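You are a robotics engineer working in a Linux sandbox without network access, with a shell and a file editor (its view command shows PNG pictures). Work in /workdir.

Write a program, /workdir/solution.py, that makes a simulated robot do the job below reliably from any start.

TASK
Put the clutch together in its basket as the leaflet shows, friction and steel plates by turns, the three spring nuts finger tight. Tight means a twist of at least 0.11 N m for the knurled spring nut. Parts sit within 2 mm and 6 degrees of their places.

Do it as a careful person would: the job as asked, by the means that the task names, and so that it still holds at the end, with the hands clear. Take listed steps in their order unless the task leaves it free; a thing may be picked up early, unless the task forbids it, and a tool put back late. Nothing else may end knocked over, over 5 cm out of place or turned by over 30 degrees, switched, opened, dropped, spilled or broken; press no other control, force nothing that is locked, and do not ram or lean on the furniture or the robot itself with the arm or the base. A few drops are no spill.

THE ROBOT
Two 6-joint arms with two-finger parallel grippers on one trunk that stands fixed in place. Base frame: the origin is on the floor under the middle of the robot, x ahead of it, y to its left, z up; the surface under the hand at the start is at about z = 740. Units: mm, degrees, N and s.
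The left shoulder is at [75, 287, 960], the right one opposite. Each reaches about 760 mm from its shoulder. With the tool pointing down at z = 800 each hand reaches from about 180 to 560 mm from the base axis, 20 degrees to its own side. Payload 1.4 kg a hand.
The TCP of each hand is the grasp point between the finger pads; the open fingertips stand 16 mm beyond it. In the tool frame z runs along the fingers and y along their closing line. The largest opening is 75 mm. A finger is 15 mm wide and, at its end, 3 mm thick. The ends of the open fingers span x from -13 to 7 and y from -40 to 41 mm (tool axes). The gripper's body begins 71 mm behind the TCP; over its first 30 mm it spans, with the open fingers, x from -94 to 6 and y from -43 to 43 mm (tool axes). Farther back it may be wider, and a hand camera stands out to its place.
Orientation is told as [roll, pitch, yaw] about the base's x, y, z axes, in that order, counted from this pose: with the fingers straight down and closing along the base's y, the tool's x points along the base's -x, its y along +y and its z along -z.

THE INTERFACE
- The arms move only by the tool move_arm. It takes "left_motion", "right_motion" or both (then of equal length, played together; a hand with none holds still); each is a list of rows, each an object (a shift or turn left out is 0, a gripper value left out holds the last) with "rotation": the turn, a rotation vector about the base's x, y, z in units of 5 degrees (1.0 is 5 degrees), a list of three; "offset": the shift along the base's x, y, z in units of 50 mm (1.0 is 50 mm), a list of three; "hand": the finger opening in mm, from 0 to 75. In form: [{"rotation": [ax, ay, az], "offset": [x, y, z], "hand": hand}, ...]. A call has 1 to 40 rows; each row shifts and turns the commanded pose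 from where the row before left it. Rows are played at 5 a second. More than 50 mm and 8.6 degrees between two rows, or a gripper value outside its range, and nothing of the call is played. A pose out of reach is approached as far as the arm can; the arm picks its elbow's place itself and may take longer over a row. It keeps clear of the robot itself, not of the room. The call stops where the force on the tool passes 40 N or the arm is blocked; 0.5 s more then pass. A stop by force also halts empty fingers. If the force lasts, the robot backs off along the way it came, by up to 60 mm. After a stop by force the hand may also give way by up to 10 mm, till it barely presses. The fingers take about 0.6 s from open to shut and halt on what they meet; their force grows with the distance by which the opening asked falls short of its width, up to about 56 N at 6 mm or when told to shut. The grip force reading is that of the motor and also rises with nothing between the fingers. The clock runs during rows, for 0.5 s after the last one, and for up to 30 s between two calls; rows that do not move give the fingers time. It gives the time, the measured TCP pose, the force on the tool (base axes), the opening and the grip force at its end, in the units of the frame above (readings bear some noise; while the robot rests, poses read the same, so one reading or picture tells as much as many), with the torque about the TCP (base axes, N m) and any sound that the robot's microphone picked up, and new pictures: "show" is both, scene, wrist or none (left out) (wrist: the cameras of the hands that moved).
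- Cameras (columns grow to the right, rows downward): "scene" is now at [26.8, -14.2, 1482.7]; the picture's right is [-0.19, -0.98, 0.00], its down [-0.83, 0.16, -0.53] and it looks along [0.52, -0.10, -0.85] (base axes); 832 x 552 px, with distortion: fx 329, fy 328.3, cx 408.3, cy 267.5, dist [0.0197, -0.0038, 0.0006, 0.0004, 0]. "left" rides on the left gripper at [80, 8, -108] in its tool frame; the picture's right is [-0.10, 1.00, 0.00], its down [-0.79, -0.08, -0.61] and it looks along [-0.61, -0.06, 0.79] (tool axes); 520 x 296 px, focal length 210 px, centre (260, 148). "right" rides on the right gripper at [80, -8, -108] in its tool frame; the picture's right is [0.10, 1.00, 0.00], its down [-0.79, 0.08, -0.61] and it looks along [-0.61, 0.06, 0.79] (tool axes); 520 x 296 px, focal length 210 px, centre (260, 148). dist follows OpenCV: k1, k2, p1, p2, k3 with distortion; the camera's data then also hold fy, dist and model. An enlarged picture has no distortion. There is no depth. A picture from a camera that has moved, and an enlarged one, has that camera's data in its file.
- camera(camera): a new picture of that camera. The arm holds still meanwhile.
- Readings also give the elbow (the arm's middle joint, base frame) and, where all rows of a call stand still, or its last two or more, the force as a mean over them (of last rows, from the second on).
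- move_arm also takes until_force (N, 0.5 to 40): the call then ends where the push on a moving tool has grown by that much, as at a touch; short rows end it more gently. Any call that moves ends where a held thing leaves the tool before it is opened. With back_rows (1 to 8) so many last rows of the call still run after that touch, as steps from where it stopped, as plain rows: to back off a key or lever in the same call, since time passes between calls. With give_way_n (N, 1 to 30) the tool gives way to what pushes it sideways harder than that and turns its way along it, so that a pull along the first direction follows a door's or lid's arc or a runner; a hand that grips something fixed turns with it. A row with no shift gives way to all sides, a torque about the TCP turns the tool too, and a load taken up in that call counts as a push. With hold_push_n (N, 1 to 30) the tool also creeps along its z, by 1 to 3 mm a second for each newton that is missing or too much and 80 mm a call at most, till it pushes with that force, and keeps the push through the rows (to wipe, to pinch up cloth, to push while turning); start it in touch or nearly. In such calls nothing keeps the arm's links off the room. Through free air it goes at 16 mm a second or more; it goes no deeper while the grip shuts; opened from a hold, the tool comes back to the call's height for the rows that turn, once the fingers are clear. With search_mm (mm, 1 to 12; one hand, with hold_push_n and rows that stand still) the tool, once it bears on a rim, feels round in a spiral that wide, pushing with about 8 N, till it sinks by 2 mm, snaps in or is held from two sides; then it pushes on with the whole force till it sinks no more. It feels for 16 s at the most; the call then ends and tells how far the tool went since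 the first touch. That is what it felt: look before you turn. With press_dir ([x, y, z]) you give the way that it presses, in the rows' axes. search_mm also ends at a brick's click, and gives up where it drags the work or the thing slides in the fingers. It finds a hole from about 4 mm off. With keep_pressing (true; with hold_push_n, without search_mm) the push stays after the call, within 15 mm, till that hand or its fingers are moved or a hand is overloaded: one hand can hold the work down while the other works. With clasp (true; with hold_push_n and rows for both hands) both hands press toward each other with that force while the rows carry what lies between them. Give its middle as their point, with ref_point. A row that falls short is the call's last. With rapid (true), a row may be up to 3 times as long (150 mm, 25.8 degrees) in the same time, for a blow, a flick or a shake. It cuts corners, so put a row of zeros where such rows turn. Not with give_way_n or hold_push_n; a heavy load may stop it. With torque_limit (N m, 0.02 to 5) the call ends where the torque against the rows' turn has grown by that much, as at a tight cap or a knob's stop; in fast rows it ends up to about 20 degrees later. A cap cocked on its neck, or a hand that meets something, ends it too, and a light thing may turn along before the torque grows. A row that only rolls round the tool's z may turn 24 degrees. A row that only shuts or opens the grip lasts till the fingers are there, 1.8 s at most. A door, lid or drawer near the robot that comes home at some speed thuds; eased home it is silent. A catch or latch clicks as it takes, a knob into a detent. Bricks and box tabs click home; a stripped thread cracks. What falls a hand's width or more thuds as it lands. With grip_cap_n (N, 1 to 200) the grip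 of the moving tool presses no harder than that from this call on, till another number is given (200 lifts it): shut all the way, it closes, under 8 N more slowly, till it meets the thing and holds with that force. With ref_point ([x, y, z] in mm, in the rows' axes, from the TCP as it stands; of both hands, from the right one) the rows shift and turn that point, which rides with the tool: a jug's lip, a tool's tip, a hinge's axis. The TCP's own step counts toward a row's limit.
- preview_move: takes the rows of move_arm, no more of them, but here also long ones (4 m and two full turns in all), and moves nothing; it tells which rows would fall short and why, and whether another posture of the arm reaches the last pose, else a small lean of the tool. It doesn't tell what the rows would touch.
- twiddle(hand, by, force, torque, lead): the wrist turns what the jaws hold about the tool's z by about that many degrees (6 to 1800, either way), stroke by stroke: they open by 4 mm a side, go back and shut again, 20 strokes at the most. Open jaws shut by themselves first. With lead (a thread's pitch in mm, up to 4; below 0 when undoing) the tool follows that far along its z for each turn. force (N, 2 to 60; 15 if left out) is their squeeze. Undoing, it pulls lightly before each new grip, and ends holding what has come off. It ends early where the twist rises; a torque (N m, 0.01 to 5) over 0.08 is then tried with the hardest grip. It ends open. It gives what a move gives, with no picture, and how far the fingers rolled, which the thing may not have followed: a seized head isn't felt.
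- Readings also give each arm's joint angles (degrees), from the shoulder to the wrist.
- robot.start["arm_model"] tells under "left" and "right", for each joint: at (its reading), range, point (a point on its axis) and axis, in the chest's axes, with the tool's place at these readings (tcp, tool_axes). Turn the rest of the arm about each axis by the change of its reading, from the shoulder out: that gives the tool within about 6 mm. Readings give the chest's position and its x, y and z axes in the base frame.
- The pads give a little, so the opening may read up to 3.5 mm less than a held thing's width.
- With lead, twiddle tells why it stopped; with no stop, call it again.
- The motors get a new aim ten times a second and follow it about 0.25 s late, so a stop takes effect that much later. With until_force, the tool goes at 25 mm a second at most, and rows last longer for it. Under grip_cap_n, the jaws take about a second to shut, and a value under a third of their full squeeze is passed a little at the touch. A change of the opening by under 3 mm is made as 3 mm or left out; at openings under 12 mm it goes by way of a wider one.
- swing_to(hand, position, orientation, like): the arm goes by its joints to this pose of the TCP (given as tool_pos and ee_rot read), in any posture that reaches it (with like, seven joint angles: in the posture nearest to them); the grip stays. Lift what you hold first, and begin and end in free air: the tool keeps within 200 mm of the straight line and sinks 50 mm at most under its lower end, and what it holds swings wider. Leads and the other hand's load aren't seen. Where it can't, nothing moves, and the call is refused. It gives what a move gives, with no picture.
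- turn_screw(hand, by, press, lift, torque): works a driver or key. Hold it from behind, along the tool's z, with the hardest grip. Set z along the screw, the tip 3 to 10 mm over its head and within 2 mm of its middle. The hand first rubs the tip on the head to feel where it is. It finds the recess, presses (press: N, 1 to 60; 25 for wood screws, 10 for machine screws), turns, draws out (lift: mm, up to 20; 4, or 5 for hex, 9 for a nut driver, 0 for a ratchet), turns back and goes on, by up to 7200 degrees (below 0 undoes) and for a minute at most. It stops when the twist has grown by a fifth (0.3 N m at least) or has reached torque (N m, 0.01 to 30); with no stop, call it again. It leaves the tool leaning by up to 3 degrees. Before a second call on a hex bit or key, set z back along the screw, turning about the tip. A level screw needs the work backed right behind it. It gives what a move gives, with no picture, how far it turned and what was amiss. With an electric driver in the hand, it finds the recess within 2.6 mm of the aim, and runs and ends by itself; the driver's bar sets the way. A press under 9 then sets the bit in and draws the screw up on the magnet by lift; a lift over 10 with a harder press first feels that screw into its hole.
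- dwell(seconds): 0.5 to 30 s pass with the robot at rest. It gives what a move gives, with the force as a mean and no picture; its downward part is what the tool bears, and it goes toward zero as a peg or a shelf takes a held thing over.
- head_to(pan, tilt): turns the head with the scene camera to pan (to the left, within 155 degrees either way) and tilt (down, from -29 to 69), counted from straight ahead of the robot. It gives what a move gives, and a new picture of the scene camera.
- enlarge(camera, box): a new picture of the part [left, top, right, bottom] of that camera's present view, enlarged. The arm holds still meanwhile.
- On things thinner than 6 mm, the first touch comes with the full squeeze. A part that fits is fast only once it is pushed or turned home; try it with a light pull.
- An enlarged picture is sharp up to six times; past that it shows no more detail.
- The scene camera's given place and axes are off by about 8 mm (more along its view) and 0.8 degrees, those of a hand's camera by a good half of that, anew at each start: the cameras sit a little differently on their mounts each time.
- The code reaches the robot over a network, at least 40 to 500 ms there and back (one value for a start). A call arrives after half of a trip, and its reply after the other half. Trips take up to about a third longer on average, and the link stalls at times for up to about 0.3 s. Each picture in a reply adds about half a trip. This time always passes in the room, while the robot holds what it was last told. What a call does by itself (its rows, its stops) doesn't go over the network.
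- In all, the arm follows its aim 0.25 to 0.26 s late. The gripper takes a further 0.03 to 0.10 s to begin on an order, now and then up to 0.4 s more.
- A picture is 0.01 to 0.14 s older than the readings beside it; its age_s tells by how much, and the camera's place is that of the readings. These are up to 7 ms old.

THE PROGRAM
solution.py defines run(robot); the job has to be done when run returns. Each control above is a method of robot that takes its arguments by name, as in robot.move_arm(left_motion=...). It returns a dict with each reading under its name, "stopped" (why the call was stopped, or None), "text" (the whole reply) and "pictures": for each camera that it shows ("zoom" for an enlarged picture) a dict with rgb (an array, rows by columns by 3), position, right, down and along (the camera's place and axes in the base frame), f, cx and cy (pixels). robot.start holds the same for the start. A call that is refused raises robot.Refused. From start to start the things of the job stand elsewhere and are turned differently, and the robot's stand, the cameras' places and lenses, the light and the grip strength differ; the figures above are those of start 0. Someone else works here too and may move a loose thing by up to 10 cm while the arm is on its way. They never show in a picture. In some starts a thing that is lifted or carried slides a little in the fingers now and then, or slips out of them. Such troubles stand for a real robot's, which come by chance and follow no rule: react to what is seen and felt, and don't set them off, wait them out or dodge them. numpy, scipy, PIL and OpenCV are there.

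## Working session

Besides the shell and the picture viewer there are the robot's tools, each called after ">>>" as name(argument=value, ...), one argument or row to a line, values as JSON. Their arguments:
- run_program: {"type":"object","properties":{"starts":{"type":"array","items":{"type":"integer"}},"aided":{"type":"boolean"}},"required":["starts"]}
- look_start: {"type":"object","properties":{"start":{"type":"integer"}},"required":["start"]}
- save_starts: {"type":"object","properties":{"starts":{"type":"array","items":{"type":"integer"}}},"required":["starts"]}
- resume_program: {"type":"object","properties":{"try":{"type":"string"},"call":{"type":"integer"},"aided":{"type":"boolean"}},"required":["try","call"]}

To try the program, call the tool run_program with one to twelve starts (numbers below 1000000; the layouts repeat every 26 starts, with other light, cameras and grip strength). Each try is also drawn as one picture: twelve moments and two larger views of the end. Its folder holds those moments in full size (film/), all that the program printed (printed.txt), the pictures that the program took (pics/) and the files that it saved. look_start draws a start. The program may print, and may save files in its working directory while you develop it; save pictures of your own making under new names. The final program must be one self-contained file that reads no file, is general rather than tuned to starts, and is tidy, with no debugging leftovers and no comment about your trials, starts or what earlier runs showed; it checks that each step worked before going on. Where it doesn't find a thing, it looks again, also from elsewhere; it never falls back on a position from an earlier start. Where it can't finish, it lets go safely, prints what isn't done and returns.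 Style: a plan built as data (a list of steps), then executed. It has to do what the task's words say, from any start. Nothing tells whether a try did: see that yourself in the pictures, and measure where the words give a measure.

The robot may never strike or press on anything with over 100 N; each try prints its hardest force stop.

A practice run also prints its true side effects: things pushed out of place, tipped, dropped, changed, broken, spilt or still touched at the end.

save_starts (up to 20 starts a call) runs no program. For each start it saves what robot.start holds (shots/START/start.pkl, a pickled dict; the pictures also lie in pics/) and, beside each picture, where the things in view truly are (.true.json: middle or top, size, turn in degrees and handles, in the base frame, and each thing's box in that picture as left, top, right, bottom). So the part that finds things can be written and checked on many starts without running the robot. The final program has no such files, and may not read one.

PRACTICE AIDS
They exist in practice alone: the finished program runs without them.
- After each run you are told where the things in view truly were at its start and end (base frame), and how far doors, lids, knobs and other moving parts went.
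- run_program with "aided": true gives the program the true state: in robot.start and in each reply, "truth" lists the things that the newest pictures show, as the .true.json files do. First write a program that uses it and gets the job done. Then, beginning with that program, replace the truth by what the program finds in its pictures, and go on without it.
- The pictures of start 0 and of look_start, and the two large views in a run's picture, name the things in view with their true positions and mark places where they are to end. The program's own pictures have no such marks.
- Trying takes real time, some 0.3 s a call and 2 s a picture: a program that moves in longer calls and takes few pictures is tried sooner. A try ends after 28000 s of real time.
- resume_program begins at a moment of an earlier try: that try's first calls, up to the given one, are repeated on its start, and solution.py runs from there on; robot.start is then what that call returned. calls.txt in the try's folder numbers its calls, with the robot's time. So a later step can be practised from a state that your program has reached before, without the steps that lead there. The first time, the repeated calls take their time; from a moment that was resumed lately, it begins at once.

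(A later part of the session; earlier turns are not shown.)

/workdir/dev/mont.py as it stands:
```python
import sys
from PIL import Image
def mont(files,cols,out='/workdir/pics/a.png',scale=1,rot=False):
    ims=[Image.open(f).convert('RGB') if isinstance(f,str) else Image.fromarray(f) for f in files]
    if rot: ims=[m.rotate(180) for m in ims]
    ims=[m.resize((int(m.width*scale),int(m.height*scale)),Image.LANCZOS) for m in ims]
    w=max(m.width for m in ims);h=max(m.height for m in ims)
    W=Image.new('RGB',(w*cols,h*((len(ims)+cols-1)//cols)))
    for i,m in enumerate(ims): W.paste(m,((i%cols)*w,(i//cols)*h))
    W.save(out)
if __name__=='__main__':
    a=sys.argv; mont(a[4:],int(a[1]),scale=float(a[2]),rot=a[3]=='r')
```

```bash
cd /workdir; cat src/i_*.py src/j_*.py
```

```text
# ---------------------------------------------------------------------------------------------------------- handling

class Handling(Finding):
    """Looking, taking, setting in and laying down."""
    FINE, COARSE = np.array([0.8, 0.8, 1.5, 1.0, 1.0, 0.8]), np.array([1.2, 1.2, 0.9, 1.5, 1.5, 1.5])
    PADS, EMPTY = np.array([1.0, 0.0, 12.0]), 8.0

    @property
    def landmarks(self):
        return [self.basket] + [hub for hub in self.all('hub') if hub.parent is self.basket]

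    def sight(self, arm, links):
        """Finds what the hand holds, and then the links, with the arm's camera."""
        def widen():
            arm.hand.loosen([3] * 3 + [0.6] * 3)
            if links[0] is not self.basket:
                links[0].loosen([3, 3, 1, 1, 1, 5])
        held = arm.held
        if held and arm.width < self.EMPTY:
            raise Mishap(f'the {held.kind} has slipped out of the fingers')
        arm.hand.loosen([0.6] * 3 + [0.1] * 3)
        if held:
            held.loosen([0.15] * 3 + [0.3] * 3)
            if not self.find(self.picture(arm, [held]), [held], lambda: held.jostle(self.PADS, [2.5, 0.7, 2.5, 3, 11, 3])):
                raise Mishap(f'the {held.kind} is not seen in the hand')
        if links and not self.find(self.picture(arm, links), links, widen):
            raise Mishap(f'the {links[0].kind} is not seen where it was')

    def shaken(self, arm, links):
        """Allows for what a touch may have shifted."""
        arm.hand.loosen([1.5] * 3 + [0.3] * 3)
        for link in links:
            link.loosen([0.05, 0.05, 0, 0, 0, 0.02] if link is self.basket else [0.3, 0.3, 0.1, 0.2, 0.2, 1.5])

    @staticmethod
    def steer(arm, link, goal, tolerance, allowed=1.2):
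        """Trims the arm, by its readings alone, till a link that rides on the hand is at goal."""
        for _ in range(4):
            if norm(gap(link.T, goal) / tolerance) > allowed:
                arm.trim(link.T, goal, tolerance)

    def align(self, arm, link, goal, tolerance, watch, rounds):
        """Brings a link that rides on the hand to goal(), by turns of looking at the watched links and trimming."""
        for attempt in range(rounds):
            self.sight(arm, watch)
            if norm(gap(link.T, goal()) / tolerance) < 1.4 * (1 + 0.15 * attempt):
                return
            self.steer(arm, link, goal(), tolerance, 1.2 * (1 + 0.15 * attempt))
        if norm(gap(link.T, goal()) / tolerance) > 5:
            raise Mishap(f'the {arm.side} hand does not get to where it should')

    def hover(self, arm, part, grip):
        """Takes a close look at a part from over the grip, a frame in the part's. Tells how far to rise to clear it."""
        above = put(part.T, part.shape.edges[0])[:, 2].max() - put(part.T @ grip.frame, TIP)[2] + 4
        goal = part.T @ grip.frame
        self.use(arm)
        arm.travel(frame(polar(-25, bearing(goal[:3, 1]) - 90, above + 45)) @ goal, grip.opening)
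        self.sight(arm, [part])
        return above

    def descend(self, arm, part, grip, above):
        """Brings the open fingers round the part."""
        def goal(height=0.0):
            T = part.T @ grip.frame
            return raised(T, max(height, self.ground(put(T, TIP)) + 1 - put(T, TIP)[2]))
        arm.glide(goal(above), pace=15)
        self.align(arm, arm.hand, lambda: goal(above), self.COARSE * [1, 1, 2, 1, 1, 1], [part], 3)
        arm.glide(goal(), pace=5)
        self.align(arm, arm.hand, goal, self.COARSE, [part], 3)
        if goal(-5)[2, 3] > goal()[2, 3] - 0.5:
            arm.feel(raised(goal(), -2), TIP, 1.5, 0.0, 0.0, 10)

    def take(self, move):
        """Grips the part and lifts it, unless a close look shows that it has to be taken otherwise."""
        _, part, arm, grip, flip, _ = move
        turned_grip = grip._replace(frame=flip @ grip.frame)
        above = self.hover(arm, part, turned_grip)
        if Planner(self, part).crowding(part.T @ turned_grip.frame, grip.opening) >= Planner.BLOCKED:
            return False
        self.descend(arm, part, turned_grip, above)
        arm.grip(0)
        if not -3.2 < arm.width - grip.width < 1.2:
            raise Mishap(f'the fingers did not close on the {part.kind}')
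        local = inv(arm.hand.T) @ part.T @ flip
        local[1, 3] = inv(grip.frame)[1, 3]
        part.hang(arm.hand, local, [1, 0.7, 1, 2.5, 2.5, 2.5])
        arm.held = part
        arm.lift(40)
        self.sight(arm, [])
        return True

    def work_down(self, arm, grip, station):
        """Works the held part down to a station, a function that gives its frame there. Tells whether it got there."""
        part, kind, drift = arm.held, KINDS[arm.held.kind], np.zeros(6)
        probes = np.outer(kind.probes, toward(grip))

        def there():
            return (put(part.T, probes) - put(station(), probes))[:, 2].max() < 0.9
        for _ in range(kind.rounds):
            if there():
                break
            arm.feel(moved(station(), -drift) @ inv(part.local), part.local[:3, 3], kind.press, kind.reach, kind.twist)
            self.shaken(arm, self.landmarks)
            self.sight(arm, self.landmarks)
            drift += 0.5 * gap(station(), part.T) * [1, 1, 0, 0, 0, 1]
        return there() and (part.kind not in SMALL or apart(part.place, station()[:3, 3]) < 2.5)

    def set_in(self, arm, grip, stations):
        """Brings the held part over its place and works it in; if it catches, it is lifted and lined up anew."""
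        part = arm.held
        arm.travel(raised(stations[0](), 25) @ inv(part.local))
        self.sight(arm, self.landmarks)
        for _ in range(KINDS[part.kind].tries):
            slid = norm(gap(inv(grip.frame), part.local) / [4, 4, 4, 6, 6, 6]) > 1
            if slid and Planner(self, part).cost(arm, raised(stations[-1](), 2) @ inv(part.local), grip.width) >= Planner.BLOCKED:
                raise Mishap(f'the {part.kind} has slid in the fingers')
            arm.glide(stations[0]() @ inv(part.local), pace=6)
            self.align(arm, part, stations[0], self.FINE, self.landmarks, 4)
            if all(self.work_down(arm, grip, station) for station in stations[1:]):
                return
            arm.relax()
        if part.kind not in RINGS:
            raise Mishap(f'the {part.kind} does not go in')

    def let_go(self, arm, parent):
        part, arm.held = arm.held, None
        part.hang(parent, inv(parent.T) @ part.T, [2, 2, 1, 1, 1, 2])
        arm.relax()
        arm.grip(arm.width + 5.5)
        arm.lift()

    def lay_down(self, arm):
        """Sets the held part down at the free spot that is handiest, till it stands."""
        part, planner = arm.held, Planner(self, arm.held)
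        here = upright([*part.place[:2], self.ground(part.place)], yaw_of(part.T))
        spot = min(planner.spots(15), key=lambda T: planner.cost(arm, raised(T, 1.5) @ inv(part.local), arm.width + 4), default=here)
        arm.travel(raised(spot, 20) @ inv(part.local))
        arm.glide(raised(spot, 5) @ inv(part.local), pace=6)
        self.steer(arm, part, raised(spot, 5), self.COARSE)
        arm.feel(raised(spot, -3) @ inv(part.local), part.local[:3, 3], 1.5, 0.0, 0.0, 14)
        self.let_go(arm, self.board)

    def clear(self):
        """Frees the working hand after a mishap: it lays down what it still holds, opens and rises."""
        arm = self.arm
        for _ in range(4):
            with contextlib.suppress(Mishap, self.robot.Refused):
                if arm.held and arm.width > self.EMPTY:
                    arm.lift()
                    self.lay_down(arm)
                else:
                    arm.grip(min(75, arm.width + 6))
                    arm.lift(np.clip(Arm.CRUISE + 20 - arm.hand.place[2], 10, 60))
                break
        if arm.held:
            self.remove(arm.held)
            arm.held = None

    def rub(self, part, seat):
        """Works a plate that hangs over its seat to and fro under a fingertip, where it stands highest."""
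        planner, options, watch = Planner(self, part), [], self.landmarks + [part]
        for angle, arm, tilt, swing in itertools.product(range(0, 360, 30), self.arms, TILTS[1::2], (-35, 0, 35)):
            spot = polar(46, angle, part.shape.height)
            tip, heading = put(part.T, spot), bearing(part.place - arm.foot) + swing
            cost = planner.cost(arm, hand_at(tip - UP * 2, heading, tilt), 2) + ((tilt - 25) / 20) ** 2 - 2 * tip[2]
            options.append((cost, arm, spot, heading, tilt))
        _, arm, spot, heading, tilt = min(options, key=lambda o: o[0])

        def touch(shift):
            return hand_at(put(part.T, spot) + shift, heading, tilt)
        self.use(arm)
        arm.travel(touch(UP * 35), 0)
        self.sight(arm, watch)
        arm.glide(touch(UP * 3), pace=8)
        self.align(arm, arm.hand, lambda: touch(UP * 3), self.COARSE, watch, 2)
        way = (put(seat, spot) - put(part.T, spot)) * [1, 1, 0]
        if norm(way) > 3:
            arm.feel(touch(-UP), TIP, 1.5, 0.0, 0.0, 8)
            drag = [touch(way * share - UP) for share in np.linspace(0, 1, int(3 + norm(way)))]
            arm.drive(arm.track(drag), pushes=1.5 * (Arm.DRAG * unit(way) - UP), touching=True)
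        arm.feel(touch(way - UP), TIP, 1.5, 2.2, 0.0, 36)
        arm.relax()
        arm.lift()


# -------------------------------------------------------------------------------------------------------------- nuts

class Turning:
    """Runs a nut down and tightens it. The hand has to lean, so it turns about the stud and not about the tool."""
    SWEEP, PITCH, HEIGHT, OPEN, SHUT, PRESS = 28.0, 1.0, 10.0, 25.0, 15.5, 1.5
    SQUEEZE, TIGHT = 50.0, 0.18

    def __init__(self, cell, nut, seat):
        self.cell, self.nut, self.seat = cell, nut, seat
        planner, options = Planner(cell, nut), []
        for arm, tilt, swing in itertools.product(cell.arms, TILTS, range(-50, 51, 10)):
            heading = bearing(nut.place - arm.foot) + swing
            middle = put(nut.parent.T @ seat, UP * (self.HEIGHT - 2))
            costs = [planner.cost(arm, pinch(middle, heading + turn, tilt, 6), self.OPEN) for turn in (-self.SWEEP, 0, self.SWEEP)]
            options.append((max(costs) + ((tilt - 30) / 20) ** 2, arm, heading, tilt))
        cost, self.arm, self.heading, self.tilt = min(options, key=lambda o: o[0])
        if cost == math.inf:
            raise Mishap('no hand can turn the nut')

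    @property
    def rise(self):
        return self.nut.local[2, 3] - self.seat[2, 3]

    def around(self, turn):
        return pinch(self.nut.place + UP * self.HEIGHT, self.heading + turn, self.tilt, 6)

    def look(self, doubt):
        self.cell.shaken(self.arm, self.cell.landmarks)
        self.nut.loosen([0.1, 0.1, doubt, 0.2, 0.2, 0])
        self.cell.sight(self.arm, [self.nut] + self.cell.landmarks)

    def swing_back(self):
        """Brings the open fingers to where a stroke begins."""
        arm = self.arm
        turn = wrap(bearing(arm.hand.T[:3, 1]) - 90 - self.heading)
        if self.SWEEP - turn > 5:
            arm.drive(arm.track(self.around(t) for t in np.linspace(turn, self.SWEEP, int(2 + (self.SWEEP - turn) / 7))))
        self.cell.steer(arm, arm.hand, self.around(self.SWEEP), np.array([2, 2, 2, 2.5, 2.5, 4]), 1.5)

    def stroke(self):
        """Grips the nut lightly, turns it clockwise, lets go and swings back."""
        arm = self.arm
        arc = arm.track(self.around(turn) for turn in np.linspace(self.SWEEP, -self.SWEEP, 9))
        rows = [(arc[0], self.SHUT, 0)] + [(q, self.SHUT, self.PRESS) for q in arc[1:]] + [(arc[-1], self.SHUT, 0)]
        path, widths, press = zip(*rows, *[(q, self.OPEN, 0) for q in arc[::-1]])
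        try:
            arm.drive(path, widths, -np.outer(press, UP))
            self.nut.local = raised(self.nut.local, -min(max(self.rise, 0), self.PITCH * self.SWEEP / 180))
        except Mishap:
            arm.grip(self.OPEN)
            self.look(0.3)
        self.swing_back()

    def twists(self, press):
        """Turns the hand clockwise in steps, and gives after each the twist in N m that the wrist's lag shows."""
        arm = self.arm
        for first, last in itertools.pairwise(np.linspace(self.SWEEP, -self.SWEEP, 5)):
            path = arm.track(self.around(turn) for turn in np.linspace(first, last, 5)[1:])
            arm.drive(path, pushes=-UP * press, touching=True)
            yield (arm.q - path[-1])[5] * DEG * Arm.STIFFNESS[5] / 1000 / arm.chain.forward(arm.q)[1][5, 5]

    def firm_stroke(self, tare):
        """Turns the nut with a firm grip till the twist shows that it is tight, and tells whether it did."""
        self.arm.grip(0, self.SQUEEZE)
        if abs(self.arm.width - 17) > 2:
            raise Mishap('the fingers did not close on the nut')
        tight = any(twist - idle > self.TIGHT for twist, idle in zip(self.twists(self.PRESS), tare))
        self.arm.relax()
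        self.arm.grip(self.OPEN)
        self.swing_back()
        return tight

    def run(self):
        """Runs the nut down while it is seen to sink, then tightens it till two strokes in a row find it tight."""
        cell, arm = self.cell, self.arm
        grip = Grip(inv(self.nut.T) @ self.around(self.SWEEP), 18, self.OPEN, 0)
        cell.descend(arm, self.nut, grip, cell.hover(arm, self.nut, grip))
        stalls = 0
        while self.rise > 0.4 and stalls < 2:
            before, count = self.rise, int(min(6, self.rise / self.PITCH * 180 / self.SWEEP))
            for _ in range(count):
                self.stroke()
            self.look(0.6)
            self.swing_back()
            stalls = stalls + 1 if before - self.rise < 0.05 * count else 0
        if self.rise > 1.5:
            raise Mishap('the nut does not run down')
        tare, streak = list(self.twists(0.0)), 0
        self.swing_back()
        for _ in range(14):
            streak = streak + 1 if self.firm_stroke(tare) else 0
            self.look(0.2)
            if streak == 2 and self.rise < 1.0:
                return arm.lift()
            self.swing_back()
        raise Mishap('the nut does not get tight')
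```

```bash
cd /workdir; cat src/k_*.py; cat dev/dbg.py
```

```text
# ----------------------------------------------------------------------------------------------------------- the job

class Job(Handling):
    """The actions of the plan. Each does one round of work on its step and tells whether the step is done."""
    ROUNDS, MISHAPS = 16, 6
    LOOKS = ((130, 170, 15, 0), (60, 130, 35, 25), (40, 110, 45, -25))

    def __init__(self, robot):
        super().__init__(robot)
        self.gaze = robot.start['head pan, tilt']
        self.todo, self.mishaps = list(PLAN), 0
        self.surveyed, self.begun, self.touched = False, None, False

    def viewpoints(self):
        """Clears the view and gives the camera's arm, or None for the head, for one place to look from after another."""
        self.use(None)
        yield None
        for arm, y in itertools.product(self.arms, (120, 330)):
            self.use(arm)
            arm.travel(hand_at(np.array([330, y * np.sign(arm.foot[1]), BOARD + 230]), 0, 5), 75)
            yield arm
        self.use(None)
        for pan, tilt in ((25, 0), (-25, 0), (0, 10)):
            self.turn_head(self.gaze[0] + pan, min(68, self.gaze[1] + tilt))
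            yield None
        self.turn_head(*self.gaze)

    def look_at_basket(self, arm, back, height, tilt, swing):
        """Looks at the basket from so far before and over it, or from as near to that as the arm reaches."""
        outward = bearing(self.basket.place - arm.foot)
        pose = hand_at(self.basket.place + polar(-back, outward + swing, height), outward + swing, tilt)
        poses = [frame(polar(-inward, outward)) @ pose for inward in range(0, 200, 10)]
        self.use(arm)
        arm.travel(min(poses, key=lambda T: Planner.strain(arm, T) > 3))
        self.sight(arm, self.landmarks)

    def locate(self, step):
        """Finds the basket."""
        if not any(self.find_basket(arm) for arm in self.viewpoints()):
            raise Mishap('the basket is not found')
        return True

    def calibrate(self, step):
        """Lets each hand look at its fingers and at the basket, to learn how it differs from its readings."""
        for arm in self.arms:
            arm.grip(75)
            self.find(self.picture(arm, [arm.hand]), [arm.hand])
            for look in self.LOOKS:
                self.look_at_basket(arm, *look)
        return True

    def parent_of(self, step):
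        return self.landmarks[step.on == 'hub']

    def seat_near(self, step, T):
        """The step's seat in its parent's frame, of its equal turns the one that is nearest to a frame there."""
        period = 1e-3 if step.kind in SMALL else KINDS[step.kind].period
        return upright(step.place, yaw_of(T) - wrap(yaw_of(T), period))

    def inspect(self, arm, step, left_at=None):
        """Looks how the step's part lies in the basket, where it was let go at a frame or has fallen. Gives it, if seen."""
        kind, seat = step.kind, self.parent_of(step).T @ frame(step.place)
        self.shaken(arm, self.landmarks)
        self.sight(arm, self.landmarks)
        shape = SHAPES[kind]
        view = self.zoom(arm, put(seat, np.vstack([shape.edges[0], shape.edges[0] + UP * 15])), 12)
        top = self.basket.place[2] + KINDS[kind].stations[0][0] - seat[2, 3]

        def guesses(rises, yaws, play, turn):
            return [Guess(kind, raised(seat, rise) @ upright(yaw=yaw), [play, play, 2] + [play / 2 + min(rise / 4, 5)] * 2 + [turn],
                          self.parent_of(step)) for rise in rises for yaw in yaws]
        score, guess = 0.0, None
        if left_at is not None:
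            score, guess, _ = self.best(view, guesses(np.arange(0, left_at[2, 3] - seat[2, 3] + 8, 4.0), [0], 0.8, 1.5), 0.1)
        if score < self.SURE:
            yaws = range(0, KINDS[kind].period, 15)
            other = self.best(view, guesses(np.arange(0, top + 2, 5.0), yaws, 4.0 if kind in RINGS else 2.0, 7.0), 0.1)
            guess = other[1] if other[0] > max(self.SURE, score + 0.06) else guess
        part = guess and self.adopt(view, guess)
        if part and part.place[2] < seat[2, 3] - 2.5:
            return self.remove(part)
        return part

    def take_stock(self, step):
        """Finds the loose parts anew. If the one that was being worked on is not among them, it may lie in the basket."""
        for part in self.loose() + [self.begun] * (self.begun in self.parts and self.begun not in self.loose()):
            self.remove(part)
        wanted, self.begun = collections.Counter(s.kind for s in self.todo), None
        if self.mishaps and step.kind in SMALL and self.arm.hand.place[2] < Arm.CRUISE + 60:
            self.survey(self.arm, wanted, [step.kind])
        for index, arm in enumerate(self.viewpoints()):
            self.survey(arm, wanted, [step.kind] if index else KINDS)
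            found = len(self.loose([step.kind]))
            if found < wanted[step.kind] and self.touched and not index:
                nearest = min(self.arms, key=lambda a: apart(a.foot, self.basket.place))
                self.look_at_basket(nearest, *self.LOOKS[1 + self.mishaps % 2])
                self.begun = self.inspect(nearest, step)
            if self.begun or found >= (wanted[step.kind] if self.touched else 1):
                break
        if not self.all('rails'):
            for ring in self.loose(RINGS):
                self.add('rails', upright([*ring.place[:2], self.board.place[2]], yaw_of(self.basket.T)), np.zeros(6))
        self.surveyed = True

    def transfer(self, step, parts):
        """Sets the handiest of the parts in. One that cannot be set in as it lies is laid down anew. Tells if any can."""
        parent, kind = self.parent_of(step), KINDS[step.kind]
        level = put(inv(self.basket.T) @ parent.T, step.place)[2]
        seats = [parent.T @ upright(step.place, turn) for turn in range(0, 360, kind.period)]
        move = None
        for part in parts:
            limit = move.cost if move else Planner.BLOCKED
            move = Planner(self, part).move(seats, kind.stations[-1][0] - level, kind.stations[-1][1], limit, self.mishaps) or move
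        if not move:
            return self.relay(parts)
        arm, seat = move.arm, inv(parent.T) @ move.seat
        if self.take(move):
            self.begun, self.touched = None, True
            stations = [lambda z=z, dip=dip: parent.T @ seat @ stationed(z - level, dip, move.grip) for z, dip in kind.stations]
            self.set_in(arm, move.grip, stations)
            self.begun = move.part
            if step.kind == 'nut':
                self.start_thread(arm)
            self.let_go(arm, parent)
            self.review(step)
        return True

    def relay(self, parts):
        """Takes one of the parts in whichever way it can be taken, and lays it down at a handier spot."""
        for part in parts:
            planner = Planner(self, part)
            move = planner.move(planner.spots(30), 0.0, 0.0, Planner.BLOCKED, self.mishaps)
            if move:
                if self.take(move):
                    self.begun, self.touched, self.surveyed = None, True, False
                    self.lay_down(move.arm)
                return True
        return False

    def start_thread(self, arm):
        """Gives the held nut its first turn. From then on it is part of the assembly, and is not lifted any more."""
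        nut, T, middle = arm.held, arm.hand.T, arm.held.place
        path = arm.track(upright(middle, -turn) @ frame(-middle) @ T for turn in np.linspace(0, 25, 6))
        with contextlib.suppress(Mishap):
            arm.drive(path, pushes=-UP * 2, touching=True)
        nut.local = inv(arm.hand.T) @ upright(middle)

    def review(self, step):
        """Looks how the part lies after it has been worked on."""
        left_at = self.begun.T
        self.remove(self.begun)
        self.begun = self.inspect(self.arm, step, left_at)
        if not self.begun:
            raise Mishap(f'the {step.kind} is not seen in the basket')

    def install(self, step):
        """Brings a part to its seat: sets it in, rubs it home or takes it up again, and screws a nut tight."""
        if not self.surveyed:
            self.take_stock(step)
        part = self.begun
        if not part:
            if not self.transfer(step, self.loose([step.kind])):
                raise Mishap(f'no {step.kind} is found that can be taken')
            return False
        seat = self.seat_near(step, part.local)
        miss = gap(seat, part.local)
        centred, level = norm(miss[:2]) < 3, lean(part.local) < (7 if step.kind in SMALL else 1.6)
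        if step.kind == 'nut' and centred and level and miss[2] < 7.3:
            Turning(self, part, seat).run()
        elif not (centred and level and miss[2] < (2.5 if step.kind == 'spring' else 1.6)):
            rim = self.basket.place[2] + self.basket.shape.height
            inside = step.kind in RINGS and centred and put(part.T, part.shape.edges[0])[:, 2].min() < rim - 2.5
            if inside or not self.transfer(step, [part]):
                if step.kind not in RINGS:
                    raise Mishap(f'the {step.kind} sits wrongly and cannot be taken')
                self.rub(part, part.parent.T @ seat)
                self.review(step)
            return False
        self.begun, self.touched = None, False
        return True

    def withdraw(self, step):
        """Takes the hands away, and looks whether all that lies on top is still in its place."""
        self.use(None)
        view = self.picture(None, self.landmarks)
        for part in [self.basket] + self.all('pressure plate') + self.all('nut'):
            if not self.find(view, [part], lambda: self.scene.loosen([2] * 3 + [0.1] * 3)):
                raise Mishap(f'the {part.kind} is not seen in its place')
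        return True

    def carry_out(self, step):
        """Works on a step till it is done, and tells whether it got done. After a mishap everything is looked for anew."""
        self.mishaps = 0
        for _ in range(self.ROUNDS):
            try:
                if step.action(self, step):
                    return True
            except (Mishap, self.robot.Refused) as mishap:
                print(f'{step.title}: {mishap}')
                self.mishaps, self.surveyed = self.mishaps + 1, False
                self.clear()
                if self.mishaps >= self.MISHAPS:
                    break
        return False


# A part's place is where its underside belongs, in the frame of the basket or of the hub.
Step = collections.namedtuple('Step', 'title action kind on place', defaults=(None, None, None))
PLAN = [
    Step('find the basket', Job.locate),
    Step('calibrate the hands', Job.calibrate),
    Step('put in the hub', Job.install, 'hub', 'basket', UP * 36),
    Step('put in friction plate 1', Job.install, 'friction plate', 'basket', UP * 40),
    Step('put in steel plate 1', Job.install, 'steel plate', 'hub', UP * 7.3),
    Step('put in friction plate 2', Job.install, 'friction plate', 'basket', UP * 45.3),
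    Step('put in steel plate 2', Job.install, 'steel plate', 'hub', UP * 12.6),
    Step('put in friction plate 3', Job.install, 'friction plate', 'basket', UP * 50.6),
    Step('put on the pressure plate', Job.install, 'pressure plate', 'hub', UP * 18.3),
    *[Step(f'put on spring {i}', Job.install, 'spring', 'hub', polar(STUD_CIRCLE, a, 22.4)) for i, a in enumerate(THREE, 1)],
    *[Step(f'screw on nut {i}', Job.install, 'nut', 'hub', polar(STUD_CIRCLE, a, 42.4)) for i, a in enumerate(THREE, 1)],
    Step('withdraw and check', Job.withdraw),
]


def run(robot):
    job = Job(robot)
    while job.todo and job.carry_out(job.todo[0]):
        print(f'Done: {job.todo.pop(0).title}')
    if job.todo:
        with contextlib.suppress(Mishap, robot.Refused):
            job.use(None)
        print('Not done: ' + '; '.join(step.title for step in job.todo))


# ---- development hooks
import pickle, time, os, traceback, re
from PIL import Image
np.set_printoptions(precision=2, suppress=True, linewidth=200)
LOG = open('log.txt', 'w', buffering=1)
CLOCK, CALLS, COUNT, DEPTH = [0.0], [0], [0], [0]
def log(*a): print('%6.0f c%d' % (CLOCK[0], CALLS[0]), ' ' * DEPTH[0], *a, file=LOG)
def name_of(l): return getattr(l, 'kind', 'fingers')
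def pose_of(T): return '(%.1f %.1f %.1f | %.1f lean %.1f)' % (*T[:3, 3], yaw_of(T), lean(T))
def brief(x):
    if isinstance(x, Arm): return x.side
    if isinstance(x, Link): return name_of(x) + pose_of(x.T)
    if isinstance(x, Move): return 'Move(%.1f %s %s tilt %.0f open %.0f gc %.1f)' % (x.cost, brief(x.part), x.arm.side, 180 - lean(x.grip.frame), x.grip.opening, x.grip.cost)
    if isinstance(x, Step): return x.title
    if isinstance(x, Grip): return 'grip'
    if isinstance(x, np.ndarray): return pose_of(x) if x.shape == (4, 4) else str(x) if x.size < 7 else 'arr'
    if isinstance(x, (list, tuple)): return '[' + ' '.join(brief(y) for y in x[:4]) + ']'
    if isinstance(x, float): return '%.2f' % x
    if x is None or isinstance(x, (bool, int, str, np.bool_)): return str(x)
    return '.'
def traced(cls, *names):
    for name in names:
        def make(f, name):
            def g(self, *a, **k):
                log(name, *[brief(x) for x in a]); DEPTH[0] += 1
                try: r = f(self, *a, **k)
                except Exception as e:
                    log('!!', name, type(e).__name__, e); raise
                finally: DEPTH[0] -= 1
                if r is not None: log(name, '->', brief(r))
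                return r
            g.__name__, g.__qualname__, g.__module__ = f.__name__, f.__qualname__, 'sol'
            return g
        setattr(cls, name, make(getattr(cls, name), name))
def overlay(fit, scale=1):
    im = (255 * (fit.view.rgb / 255.) ** 0.65).astype('u1')
    if scale != 1: im = cv2.resize(im, None, fx=scale, fy=scale, interpolation=cv2.INTER_CUBIC)
    for i in fit.seen:
        for u, v in np.round((fit.project(i)[1] + .5) * scale - .5).astype(int):
            if 0 <= u < im.shape[1] and 0 <= v < im.shape[0]: im[v:v + scale, u:u + scale] = [(0, 255, 255), (255, 0, 255), (0, 255, 0), (255, 0, 0)][i % 4]
    return im[::-1, ::-1] if fit.view.camera.parent.shape else im
_fit, _rate, RATING = Cell.fit, Finding.rate, [False]
def fit_logged(self, view, links):
    t = time.process_time()
    fit = _fit(self, view, links)
    if RATING[0]: return fit
    COUNT[0] += 1
    Image.fromarray(overlay(fit, 2 if fit.view.rgb.shape[1] <= 520 else 1)).save('f%03d.jpg' % COUNT[0], quality=85)
    log('fit', COUNT[0], 'z %.1f' % norm(fit.z), '%.1fs' % (time.process_time() - t),
        *['%s %.2f n%d %s' % (name_of(fit.links[i]), fit.scores[fit.links[i]], len(fit.seen[i][0]), np.round(fit.basis[i] @ fit.z, 1)) for i in fit.seen])
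    return fit
Cell.fit = fit_logged
def rate(self, view, guess):
    RATING[0] = True
    try: return _rate(self, view, guess)
    finally: RATING[0] = False
Finding.rate = rate
_best = Finding.best
def best(self, view, guesses, *a):
    t = time.process_time(); r = _best(self, view, guesses, *a)
    log('best of', len(guesses), r[1].kind, '%.2f' % r[0], pose_of(r[2]), '%.1fs' % (time.process_time() - t)); return r
Finding.best = best
class Spy:
    def __init__(s, robot): s.robot, s.start, s.Refused = robot, robot.start, robot.Refused
    def __getattr__(s, name):
        def call(**k):
            CALLS[0] += 1
            r = getattr(s.robot, name)(**k); CLOCK[0] = r.get('clock', CLOCK[0])
            if r.get('stopped'): log('STOPPED', r['stopped'])
            for line in r['text'].split('\n'):
                if not re.match(r'(clock|left_|right_|chest|head pan|stops so|stopped|.* joints allow|.*times; it has|picture|zoom)', line): log('SOUND', line[:200])
            return r
        return call
NAMES = {'clutch hub': 'hub', 'friction plate': 'friction plate', 'steel clutch plate': 'steel plate', 'pressure plate': 'pressure plate',
         'clutch spring': 'spring', 'knurled spring nut': 'nut', 'clutch basket': 'basket'}
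def register():
    import sys, types
    m = types.ModuleType('sol'); m.__dict__.update(globals()); sys.modules['sol'] = m
    for c in list(globals().values()):
        if isinstance(c, type) and c.__module__ == __name__: c.__module__ = 'sol'
def save_state(cell, name):
    register()
    robot, todo, cell.robot, cell.todo = cell.robot, cell.todo, None, len(cell.todo)
    readings = [a.reading for a in cell.arms]
    for a in cell.arms: a.robot, a.reading = None, {k: v for k, v in a.reading.items() if k != 'pictures'}
    for p in cell.parts: p.shape = None
    begun = cell.begun
    if begun not in cell.parts: cell.begun = None
    pickle.dump((cell, CALLS[0], COUNT[0]), open(name, 'wb'))
    cell.robot, cell.todo, cell.begun = robot, todo, begun
    for a, r in zip(cell.arms, readings): a.robot, a.reading = robot, r
    for p in cell.parts: p.shape = SHAPES[p.kind]
def load_state(robot, name):
    register(); cell, CALLS[0], COUNT[0] = pickle.load(open(name, 'rb'))
    cell.robot, cell.todo = robot, PLAN[len(PLAN) - cell.todo:]
    for a in cell.arms: a.robot = robot
    for p in cell.parts: p.shape = SHAPES[p.kind]
    return cell
_carry = Job.carry_out
def carry_out(self, step):
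    log('=====', step.title)
    try: save_state(self, 'c%04d.pkl' % CALLS[0])
    except Exception: log(traceback.format_exc())
    return _carry(self, step)
Job.carry_out = carry_out
_take_stock = Job.take_stock
def take_stock(self, step):
    _take_stock(self, step)
    for p in self.loose(): log('STOCK', brief(p), '%.2f' % p.score)
Job.take_stock = take_stock
_feel = Arm.feel
def feel(self, goal, pivot, *a):
    log('feel', np.round(gap(self.hand.T, goal), 1), a); _feel(self, goal, pivot, *a)
Arm.feel = feel
RES = open('res.txt', 'w', buffering=1)
_play = Arm.play
def play(self, commands, widths, **k):
    q0 = self.q
    try: _play(self, commands, widths, **k)
    finally:
        c = np.array(commands)
        print(CALLS[0], self.side[0], len(c), *np.round(np.r_[self.q, self.q - c[-1], self.q - q0, self.bias, c[:, 2].min(), np.abs(np.diff(np.vstack([q0, c]), axis=0)).max()], 2), file=RES)
Arm.play = play
_grip = Arm.grip
def grip(self, *a):
    _grip(self, *a); log('grip', a, '%.1f' % self.width, self.reading[self.side + '_gripper_force'])
Arm.grip = grip
_align = Handling.align
def align(self, arm, link, goal, *a):
    try: _align(self, arm, link, goal, *a)
    finally: log('aligned', name_of(link), np.round(gap(goal(), link.T), 1))
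Handling.align = align
_work = Handling.work_down
def work_down(self, arm, grip, station):
    r = _work(self, arm, grip, station); log('worked', r, np.round(gap(station(), arm.held.T), 1), 'in hand', np.round(gap(inv(grip.frame), arm.held.local), 1)); return r
Handling.work_down = work_down
_review = Job.review
def review(self, step):
    _review(self, step); log('LIES', np.round(gap(self.seat_near(step, self.begun.local), self.begun.local), 1), '%.2f' % self.begun.score)
Job.review = review
_look = Turning.look
def look(self, d):
    _look(self, d); log('rise %.2f' % self.rise, np.round(gap(self.seat, self.nut.local), 1))
Turning.look = look
_twists = Turning.twists
def twists(self, press):
    for t in _twists(self, press):
        log('twist %.3f' % t, self.arm.reading[self.arm.side + '_moment'], '%.1f' % self.arm.width); yield t
Turning.twists = twists
traced(Handling, 'take', 'set_in', 'let_go', 'lay_down', 'clear', 'rub')
traced(Finding, 'survey', 'find_basket')
traced(Job, 'take_stock', 'relay', 'inspect', 'start_thread')
traced(Turning, 'run', 'firm_stroke')
_run = run
def run(robot):
    try: _run(Spy(robot))
    except BaseException: log(traceback.format_exc()); raise
    finally: log('END cpu %.0f' % time.process_time())
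def resume(robot, name):
    job = load_state(Spy(robot), name)
    while job.todo and job.carry_out(job.todo[0]):
        print(f'Done: {job.todo.pop(0).title}')
    return job
```

```bash
cd /workdir; cat dev/y5.py; ls runs | tail -8; ls runs/030* | head; cat dev/u3.py; cat dev/ed.py; cat dev/off.py; cat dev/u5.py
```

```text
def run(robot):
    robot = Spy(robot); job = Job(robot)
    out = open('body.txt', 'w')
    arm, other = job.arms[1], job.arms[0]
    for a in (other, arm):
        s = np.sign(a.foot[1]); a.travel(a.pose(np.array([s * 10, -8, 97, 75, 90, 0.])))
        log(a.side, a.hand.place, a.q)
    robot.robot.camera(camera='scene')
    arm.travel(hand_at(np.array([430, -250, 950.]), 0, 20))
    for tilt, z, y, heading in itertools.product((-30, 0, 20, 40, 55), (755, 800, 850, 900, 950), (-60, -200, -350), (-40, 0, 40)):
        T = frame([480 if tilt > 0 else 380, y, z], tool_axes(heading + bearing([300, y + 287]), tilt))
        m = gap(arm.command, T)
        r = robot.robot.preview_move(right_motion=[{'offset': list(m[:3] / 50), 'rotation': list(m[3:] / 5)}] + [{'offset': [-1, 0, 0]}] * 7)
        print(tilt, z, y, heading, T[0, 3], r['text'].replace('\n', '|'), file=out, flush=True)
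027_start5
027_start6
027_start7
027_start9
028_start11
029_start1
029_start11
030_start11
body.txt
calls.txt
film
film.png
log.txt
pics
printed.txt
res.txt
solution.py
import sys,numpy as np
np.set_printoptions(precision=1,suppress=True,linewidth=200,floatmode='fixed')
run,side,a,b=sys.argv[1],sys.argv[2],int(sys.argv[3]),int(sys.argv[4])
for l in open(f'/workdir/runs/{run}/res.txt'):
    w=l.split(); v=np.array(w[3:],float)
    if w[1]==side and a<=int(w[0])<=b: print(w[0],'n'+w[2],np.round(v[1:4]).astype(int),'res',v[6:12],'mv',np.clip(v[13:16],-9,9),'b',v[19:22],'emin %.0f st %.0f'%(v[24],v[25]))
def sub(name, old, new):
    import glob
    p = glob.glob(f'/workdir/src/{name}_*.py')[0] if len(name) == 1 else name
    s = open(p).read()
    assert s.count(old) == 1, (name, s.count(old), old[:80])
    open(p, 'w').write(s.replace(old, new))
def cut(name, first, last, new):
    """Replaces from first up to (not including) last."""
    import glob
    p = glob.glob(f'/workdir/src/{name}_*.py')[0] if len(name) == 1 else name
    s = open(p).read()
    assert s.count(first) == 1, (name, s.count(first), first[:80])
    i = s.index(first); j = s.index(last, i + 1) if last else len(s)
    open(p, 'w').write(s[:i] + new + s[j:])
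import os
os.environ['OMP_NUM_THREADS']=os.environ['OPENBLAS_NUM_THREADS']='1'
import glob,pickle,json,time,sys,types
for f in sorted(glob.glob('/workdir/src/[a-z]_*.py')): exec(compile(open(f).read(),f,'exec'))
sys.path.insert(0,'/workdir/dev')
from mont import mont
np.set_printoptions(precision=2, suppress=True, linewidth=200)
NAMES = {'clutch hub': 'hub', 'friction plate': 'friction plate', 'steel clutch plate': 'steel plate', 'pressure plate': 'pressure plate',
         'clutch spring': 'spring', 'knurled spring nut': 'nut', 'clutch basket': 'basket'}
class Fake:
    def __init__(s,n): s.start=pickle.load(open(f'/workdir/shots/{n}/start.pkl','rb'))
def truth(n):
    out={}
    for c in('scene','left','right'):
        for t in json.load(open(f'/workdir/shots/{n}/pics/000_{c}.true.json'))['things']: out[t['name'],tuple(t['centre'])]=t
    return list(out.values())
def state(run,name):
    m=types.ModuleType("sol"); m.__dict__.update(globals()); sys.modules["sol"]=m
    cell=pickle.load(open(f'/workdir/runs/{run}/{name}.pkl','rb'))[0]
    cell.todo=PLAN[len(PLAN)-cell.todo:]
    for p in cell.parts: p.shape=SHAPES[p.kind]
    return cell
exec(open('/workdir/dev/off.py').read())
import re,copy
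from PIL import Image
def load(run,call):
    calls=[l.split() for l in open(f'/workdir/runs/{run}/calls.txt')]
    files=sorted(glob.glob(f'/workdir/runs/{run}/pics/*_zoom.png'),key=lambda f:int(f.split('/')[-1].split('_')[0]))
    enl=[int(c[0]) for c in calls if c[3]=='enlarge']
    f=files[max(i for i,e in enumerate(enl) if e<=call)]
    j=json.load(open(f[:-3]+'json')); j['rgb']=np.array(Image.open(f).convert('RGB')); return j
def view_of(j,cam): return View(j['rgb'],np.array([j['f'],j.get('fy',j['f'])]),np.array([j['cx'],j['cy']])-.5,cam)
def pose_arm(arm,j):
    s=arm.lens; start=pickle.load(open(f'/workdir/shots/{N}/start.pkl','rb'))
    keep=arm.reading; arm.reading=start; mount=inv(arm.told())@told_frame(start['pictures'][arm.side]); arm.reading=keep
    T=told_frame(j)@inv(mount)
    arm.joints.follow(arm.chain.inverse(T,arm.ready(T))[0]); arm.hand.local=np.eye(4)
def before(run,call):
    return state(run,max(f[-9:-4] for f in glob.glob(f'/workdir/runs/{run}/c*.pkl') if int(f[-8:-4])<call))
def plan(job):
    step=job.todo[0]; parent,kind=job.parent_of(step),KINDS[step.kind]
    level = put(inv(job.basket.T) @ parent.T, step.place)[2]
    seats = [parent.T @ upright(step.place, turn) for turn in range(0, 360, kind.period)]
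    move=None
    for part in job.loose([step.kind]):
        move=Planner(job,part).move(seats,kind.stations[-1][0]-level,kind.stations[-1][1],move.cost if move else 30,0) or move
    return move
def overlay(fit):
    im = (255 * (fit.view.rgb / 255.) ** 0.65).astype('u1')
    for i in fit.seen:
        for u, v in np.round(fit.project(i)[1]).astype(int):
            if 0 <= u < im.shape[1] and 0 <= v < im.shape[0]: im[v, u] = [(0, 255, 255), (255, 0, 255), (0, 255, 0)][i % 3]
    return im[::-1, ::-1]
if __name__=='__main__' and sys.argv[0].endswith('u5.py'):
    cases=[]
    for N in (1,2,3,4,5,7,9,10,11,12):
        run=f'027_start{N}'; first=True
        for l in open(f'/workdir/runs/{run}/log.txt'):
            if '=====' in l: first=True
            if '!!' in l:
                if first and 'not seen in the hand' in l:
                    c=int(l.split()[1][1:]); job=before(run,c); m=plan(job); j=load(run,c)
                    pose_arm(m.arm,j); m.arm.hand.shape.width=m.grip.width-0.6
                    m.part.hang(m.arm.hand,inv(m.grip.frame),[1,.7,1,1,1,1]); m.arm.held=m.part
                    for p in job.parts: p.shape=None
                    cases.append((N,c,job,m.arm,j,m.grip)); print(N,c,m.part.kind,m.cost,m.part.place)
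                first=False
    pickle.dump(cases,open('/workdir/dev/held_cases.pkl','wb'))
```

```bash
cd /workdir; for r in 028_start11 029_start11; do echo == $r; awk '/^def resume/{f=1} f' runs/$r/solution.py | tail -n +6 | head -50; tail -30 runs/$r/log.txt | cut -c1-220; done
```

```text
== 028_start11

def run(robot):
    robot = Spy(robot); job = Job(robot); job.use(None)
    arm = job.arms[1]
    def go(path, **k):
        try: arm.play(path, [None] * len(path), **k)
        except Mishap as m: log('MISHAP', m, arm.reading['text'][:300].replace('\n', ' | '))
    def line_to(a, b, step=6.0):
        n = int(1 + np.abs(b - a).max() / step); return [a + (b - a) * (i + 1) / n for i in range(n)]
    ref = np.array([25., 20, 90, 20, 90, 0])
    def home(frm, tag):
        go(line_to(frm, ref + 4) + line_to(ref + 4, ref, 1.5) + [ref] * 2)
        log(tag, 'q-ref', arm.q - ref, 'cart', gap(arm.command, arm.told()))
    home(arm.q, 'first'); home(ref, 'again')
    for step in (3.0, 10.0):
        for e in (40, 30, 24, 19, 14):
            far = np.array([25., 82 - e * 0.62, e, 45, 90, 0])
            go(line_to(ref, far, step))
            q0 = arm.q.copy(); t = arm.reading['text']
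            arm.read(robot.dwell(seconds=1.0))
            log('  far', e, step, arm.hand.place, 'q-cmd', q0 - far, 'settles', arm.q - q0, 'true elbow', arm.reading['right_joint angles'][3], t[:60].replace('\n', '|'))
            home(far, 'back')
    T = arm.chain.forward(ref)[0]
    R = T[:3, :3] @ np.diag([-1., 1, -1])
    rpy = [math.atan2(R[2, 1], R[2, 2]) / DEG, -math.asin(R[2, 0]) / DEG, math.atan2(R[1, 0], R[0, 0]) / DEG]
    r = robot.swing_to(hand='right', position=[float(v) for v in T[:3, 3]], orientation=rpy)
    arm.read(r); log('swing', r['text'][:400].replace('\n', '|'), arm.q - ref); arm.command = T
    home(ref, 'after swing')
    r = robot.enlarge(camera='right', box=[0, 0, 520, 296]); log(list(r.keys()))
    log(robot.robot.preview_move(right_motion=[{'offset': [-2, 2, -3]}]))
    arm.travel(hand_at(np.array([600, 40, 900.]), 30, 46))
    try: job.use(job.arms[0])
    except Mishap as m: log('MISHAP', m, arm.reading['text'].replace('\n', ' | '))
    log('parked', arm.q, arm.reading['text'].replace('\n', ' | '))
    12 c3  first q-ref [0.17 1.17 0.57 0.66 0.63 0.56] cart [ -3.6   -1.56 -15.84  -1.01   2.18  -0.68]
    14 c4  again q-ref [0.29 1.2  0.25 0.95 0.77 0.51] cart [ -3.6   -0.86 -14.64  -1.13   2.12  -0.63]
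    20 c6    far 40 3.0 [607.7  -43.94 920.9 ] q-cmd [ 0.15 -2.06  2.79 -1.83  0.21  0.25] settles [ 0.02  0.14 -0.08 -0.06  0.01  0.01] true elbow 42.7 clock: 17.9|left_tool_pos: [259.0, 468.7, 989.8]|left_ee_rot
    23 c7  back q-ref [0.21 0.82 1.08 0.6  0.56 0.32] cart [ -5.5   -2.06 -16.24  -1.17   2.21  -0.43]
    30 c9    far 30 3.0 [633.42 -32.07 923.7 ] q-cmd [ 0.06 -0.83  0.31 -0.58  0.2   0.1 ] settles [ 0.07  0.08 -0.36  0.18  0.04  0.05] true elbow 30.1 clock: 28.0|left_tool_pos: [259.0, 468.6, 989.8]|left_ee_rot
    33 c10  back q-ref [0.33 1.07 0.34 0.99 0.73 0.47] cart [ -4.3   -0.66 -14.24  -1.13   2.12  -0.53]
    40 c12    far 24 3.0 [645.49 -25.91 921.9 ] q-cmd [ 0.18 -1.06  0.98 -1.15  0.25  0.24] settles [-0.    0.05 -0.14  0.09 -0.   -0.  ] true elbow 25.7 clock: 38.6|left_tool_pos: [259.0, 468.6, 989.8]|left_ee_rot
    44 c13  back q-ref [0.3  0.89 0.89 0.42 0.83 0.65] cart [ -4.4   -1.16 -15.04  -0.98   1.97  -0.75]
    51 c15    far 19 3.0 [653.45 -22.22 922.2 ] q-cmd [ 0.17 -2.8   4.34 -2.76  0.3   0.37] settles [ 0.   -0.41  0.8  -0.49  0.   -0.  ] true elbow 23.7 clock: 49.6|left_tool_pos: [259.0, 468.6, 989.8]|left_ee_rot
    56 c16  back q-ref [0.24 1.42 0.11 0.58 0.56 0.68] cart [ -2.     0.24 -14.54  -0.76   1.96  -0.63]
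    63 c18    far 14 3.0 [659.49 -19.04 922.4 ] q-cmd [ 0.06 -5.95 10.34 -5.51  0.13  0.28] settles [ 0.   -0.17  0.42 -0.24  0.    0.  ] true elbow 24.8 clock: 61.3|left_tool_pos: [259.0, 468.6, 989.8]|left_ee_rot
    67 c19  back q-ref [0.28 0.9  0.79 0.31 0.47 0.5 ] cart [ -4.    -0.16 -14.14  -0.78   1.84  -0.4 ]
    71 c21    far 40 10.0 [608.78 -43.18 921.8 ] q-cmd [ 0.22 -1.65  2.15 -1.8   0.45  0.3 ] settles [-0.    0.01 -0.06  0.05 -0.   -0.  ] true elbow 42.3 clock: 69.1|left_tool_pos: [259.0, 468.6, 989.8]|left_ee_rot
    74 c22  back q-ref [0.05 1.24 0.31 0.55 0.42 0.55] cart [ -2.1   -1.36 -14.34  -0.76   1.96  -0.63]
    78 c24    far 30 10.0 [633.26 -31.45 923.3 ] q-cmd [-0.01 -1.11  0.9  -1.09  0.12  0.33] settles [ 0.02 -0.2   0.36 -0.25  0.09  0.09] true elbow 31.0 clock: 76.3|left_tool_pos: [259.0, 468.6, 989.8]|left_ee_rot
    82 c25  back q-ref [0.32 0.93 0.68 0.59 0.44 0.67] cart [ -4.7    0.14 -14.34  -0.74   2.08  -0.45]
    85 c27    far 24 10.0 [645.58 -25.64 923.3 ] q-cmd [ 0.11 -1.04  0.7  -0.89  0.25  0.34] settles [ 0.02  0.15 -0.38  0.13  0.01  0.01] true elbow 24.8 clock: 83.8|left_tool_pos: [259.0, 468.6, 989.8]|left_ee_rot
    89 c28  back q-ref [0.31 0.66 0.99 0.46 0.99 0.79] cart [ -4.8   -1.66 -13.84  -0.94   1.88  -0.95]
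    93 c30    far 19 10.0 [654.97 -22.28 924.1 ] q-cmd [ 0.19 -0.45 -0.75 -0.13  0.54  0.31] settles [ 0.01 -0.61  1.2  -0.69  0.01  0.01] true elbow 19.6 clock: 91.8|left_tool_pos: [259.0, 468.6, 989.8]|left_ee_rot
    98 c31  back q-ref [0.44 1.08 0.9  0.42 0.8  0.82] cart [ -5.     0.14 -16.74  -0.94   2.2   -0.7 ]
   102 c33    far 14 10.0 [662.08 -17.25 924.9 ] q-cmd [ 0.21 -2.41  3.03 -2.03  0.48  0.58] settles [ 0.02 -0.18  0.3  -0.23  0.02  0.01] true elbow 17.9 clock: 99.9|left_tool_pos: [259.0, 468.6, 989.8]|left_ee_rot
   106 c34  back q-ref [0.03 0.66 1.38 0.06 0.7  0.8 ] cart [ -4.3   -3.26 -15.54  -0.75   1.96  -1.03]
   107 c35  swing clock: 106.7|left_tool_pos: [259.0, 468.6, 989.8]|left_ee_rot: [-0.1, -0.3, 35.2]|left_contact_force: [2.7, 1.8, 2.4]|left_moment: [0.0, 0.08, -0.04]|left_width: 75.0|left_gripper_force: 0.2|left_joint 
   109 c36  after swing q-ref [0.11 1.4  0.23 0.97 0.42 0.19] cart [ -3.2   -1.56 -16.24  -1.22   2.3   -0.33]
   109 c37  ['stopped', 'text', '1.00 times; it has an f, cx and cy of its own', 'pictures']
   109 c37  {'stopped': None, 'text': 'every row is in reach', 'every row is in reach': '', 'pictures': {}}
   116 c39  STOPPED stopped in row 24 (right hand): the arm was blocked; the commanded pose is now the measured one
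   116 c39  MISHAP stopped in row 24 (right hand): the arm was blocked; the commanded pose is now the measured one clock: 116.5 | left_tool_pos: [258.5, 468.2, 989.7] | left_ee_rot: [-0.1, -0.1, 35.1] | left_contact_forc
   116 c39  parked [-34.06   9.22  92.83  75.67  86.49  -7.29] clock: 116.5 | left_tool_pos: [258.5, 468.2, 989.7] | left_ee_rot: [-0.1, -0.1, 35.1] | left_contact_force: [0.8, -0.2, -0.3] | left_moment: [0.01, -0.01, 0.
== 029_start11

del PLAN[6:]
   316 c231   fit 113 z 0.8 0.1s friction plate 0.59 n320 [ 0.6 -0.1 -0.2 -0.   0.1  0. ]
   316 c231   aligned fingers [ 0.7 -0.2  0.6 -0.  -0.  -0.7]
   317 c233   fit 114 z 0.7 0.0s friction plate 0.57 n298 [-0.5 -0.  -0.2 -0.1 -0.1 -0. ]
   320 c238   fit 115 z 0.7 0.1s friction plate 0.57 n298 [ 0.2  0.4 -0.1  0.   0.   0.1]
   324 c243   fit 116 z 0.5 0.0s friction plate 0.55 n297 [-0.1  0.1  0.1  0.  -0.1 -0. ]
   325 c244   aligned fingers [ 1.5  0.6 -0.5 -0.1 -0.4 -0. ]
   326 c245   grip (0,) 18.1 57.3
   328 c247   fit 117 z 2.0 0.1s friction plate 0.51 n284 [ 0.6  0.4  1.7 -0.1  0.4 -0.4]
   328 c247  take -> True
   328 c247  set_in left grip [. . .]
   332 c249   fit 118 z 1.3 0.0s friction plate 0.61 n283 [-0.2 -0.   0.2  0.   0.5 -0. ]
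   332 c250   fit 119 z 0.7 0.1s basket 0.55 n268 [-0.5  0.5  0.1  0.1  0.1 -0.2] hub 0.50 n158 [-0.5  0.5 -0.   0.1  0.5 -0.3]
   334 c252   fit 120 z 0.7 0.0s friction plate 0.52 n252 [ 0.  -0.   0.   0.1  0.3 -0. ]
   334 c253   fit 121 z 1.1 0.1s basket 0.52 n145 [0.6 0.  0.2 0.2 0.1 0.1] hub 0.44 n133 [0.5 0.1 0.3 0.3 0.2 0. ]
   334 c253   aligned friction plate [ 0.5 -0.  -0.5  0.7 -0.7  0.2]
   334 c253   feel [-0.1  0.2 -7.5 -0.7  0.7 -0.2] (1.2, 1.8, 1.3)
   341 c255   fit 122 z 0.7 0.0s friction plate 0.28 n122 [ 0.   0.1 -0.   0.  -0.1  0.1]
   341 c255   fit 123 z 0.7 0.1s friction plate 0.34 n131 [-0.5  0.3 -0.4  0.2 -0.7 -0.1]
   341 c256   fit 124 z 1.4 0.2s basket 0.51 n189 [-1.5  1.3 -1.  -0.  -0.1 -0. ] hub 0.56 n95 [-1.6  1.2 -1.   0.  -0.1 -0. ]
   341 c256   worked True [-0.4 -0.1 -4.5  0.1 -0.1 -0.9] in hand [-0.4 -0.1 -1.  -0.3  0.6 -0.8]
   341 c256   worked True [-0.4 -0.1 -3.   2.6 -0.2 -0.9] in hand [-0.4 -0.1 -1.  -0.3  0.6 -0.8]
   341 c256  let_go left basket(609.9 46.4 749.4 | -0.2 lean 0.1)
   344 c258   grip (23.6,) 23.9 0.0
   346 c259  inspect left put in friction plate 2 (609.5 46.3 800.9 | 58.9 lean 2.7)
   346 c260   fit 125 z 1.5 0.2s basket 0.53 n276 [-1.8  0.6 -0.3 -0.2 -0.1 -0. ] hub 0.50 n182 [-1.5  0.6 -0.1 -0.1 -0.3 -0.1]
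   346 c261   best of 4 friction plate 0.58 (610.1 46.9 795.1 | -0.1 lean 0.1) 0.3s
   346 c261   fit 126 z 0.8 0.1s friction plate 0.58 n151 [ 0.6  0.3  0.1 -0.1  0.1 -0. ]
   346 c261  inspect -> friction plate(610.1 46.9 795.1 | -0.1 lean 0.1)
   346 c261  LIES [ 0.2  0.6  0.3  0.  -0.1  0.1] 0.58
   346 c261  END cpu 43
```

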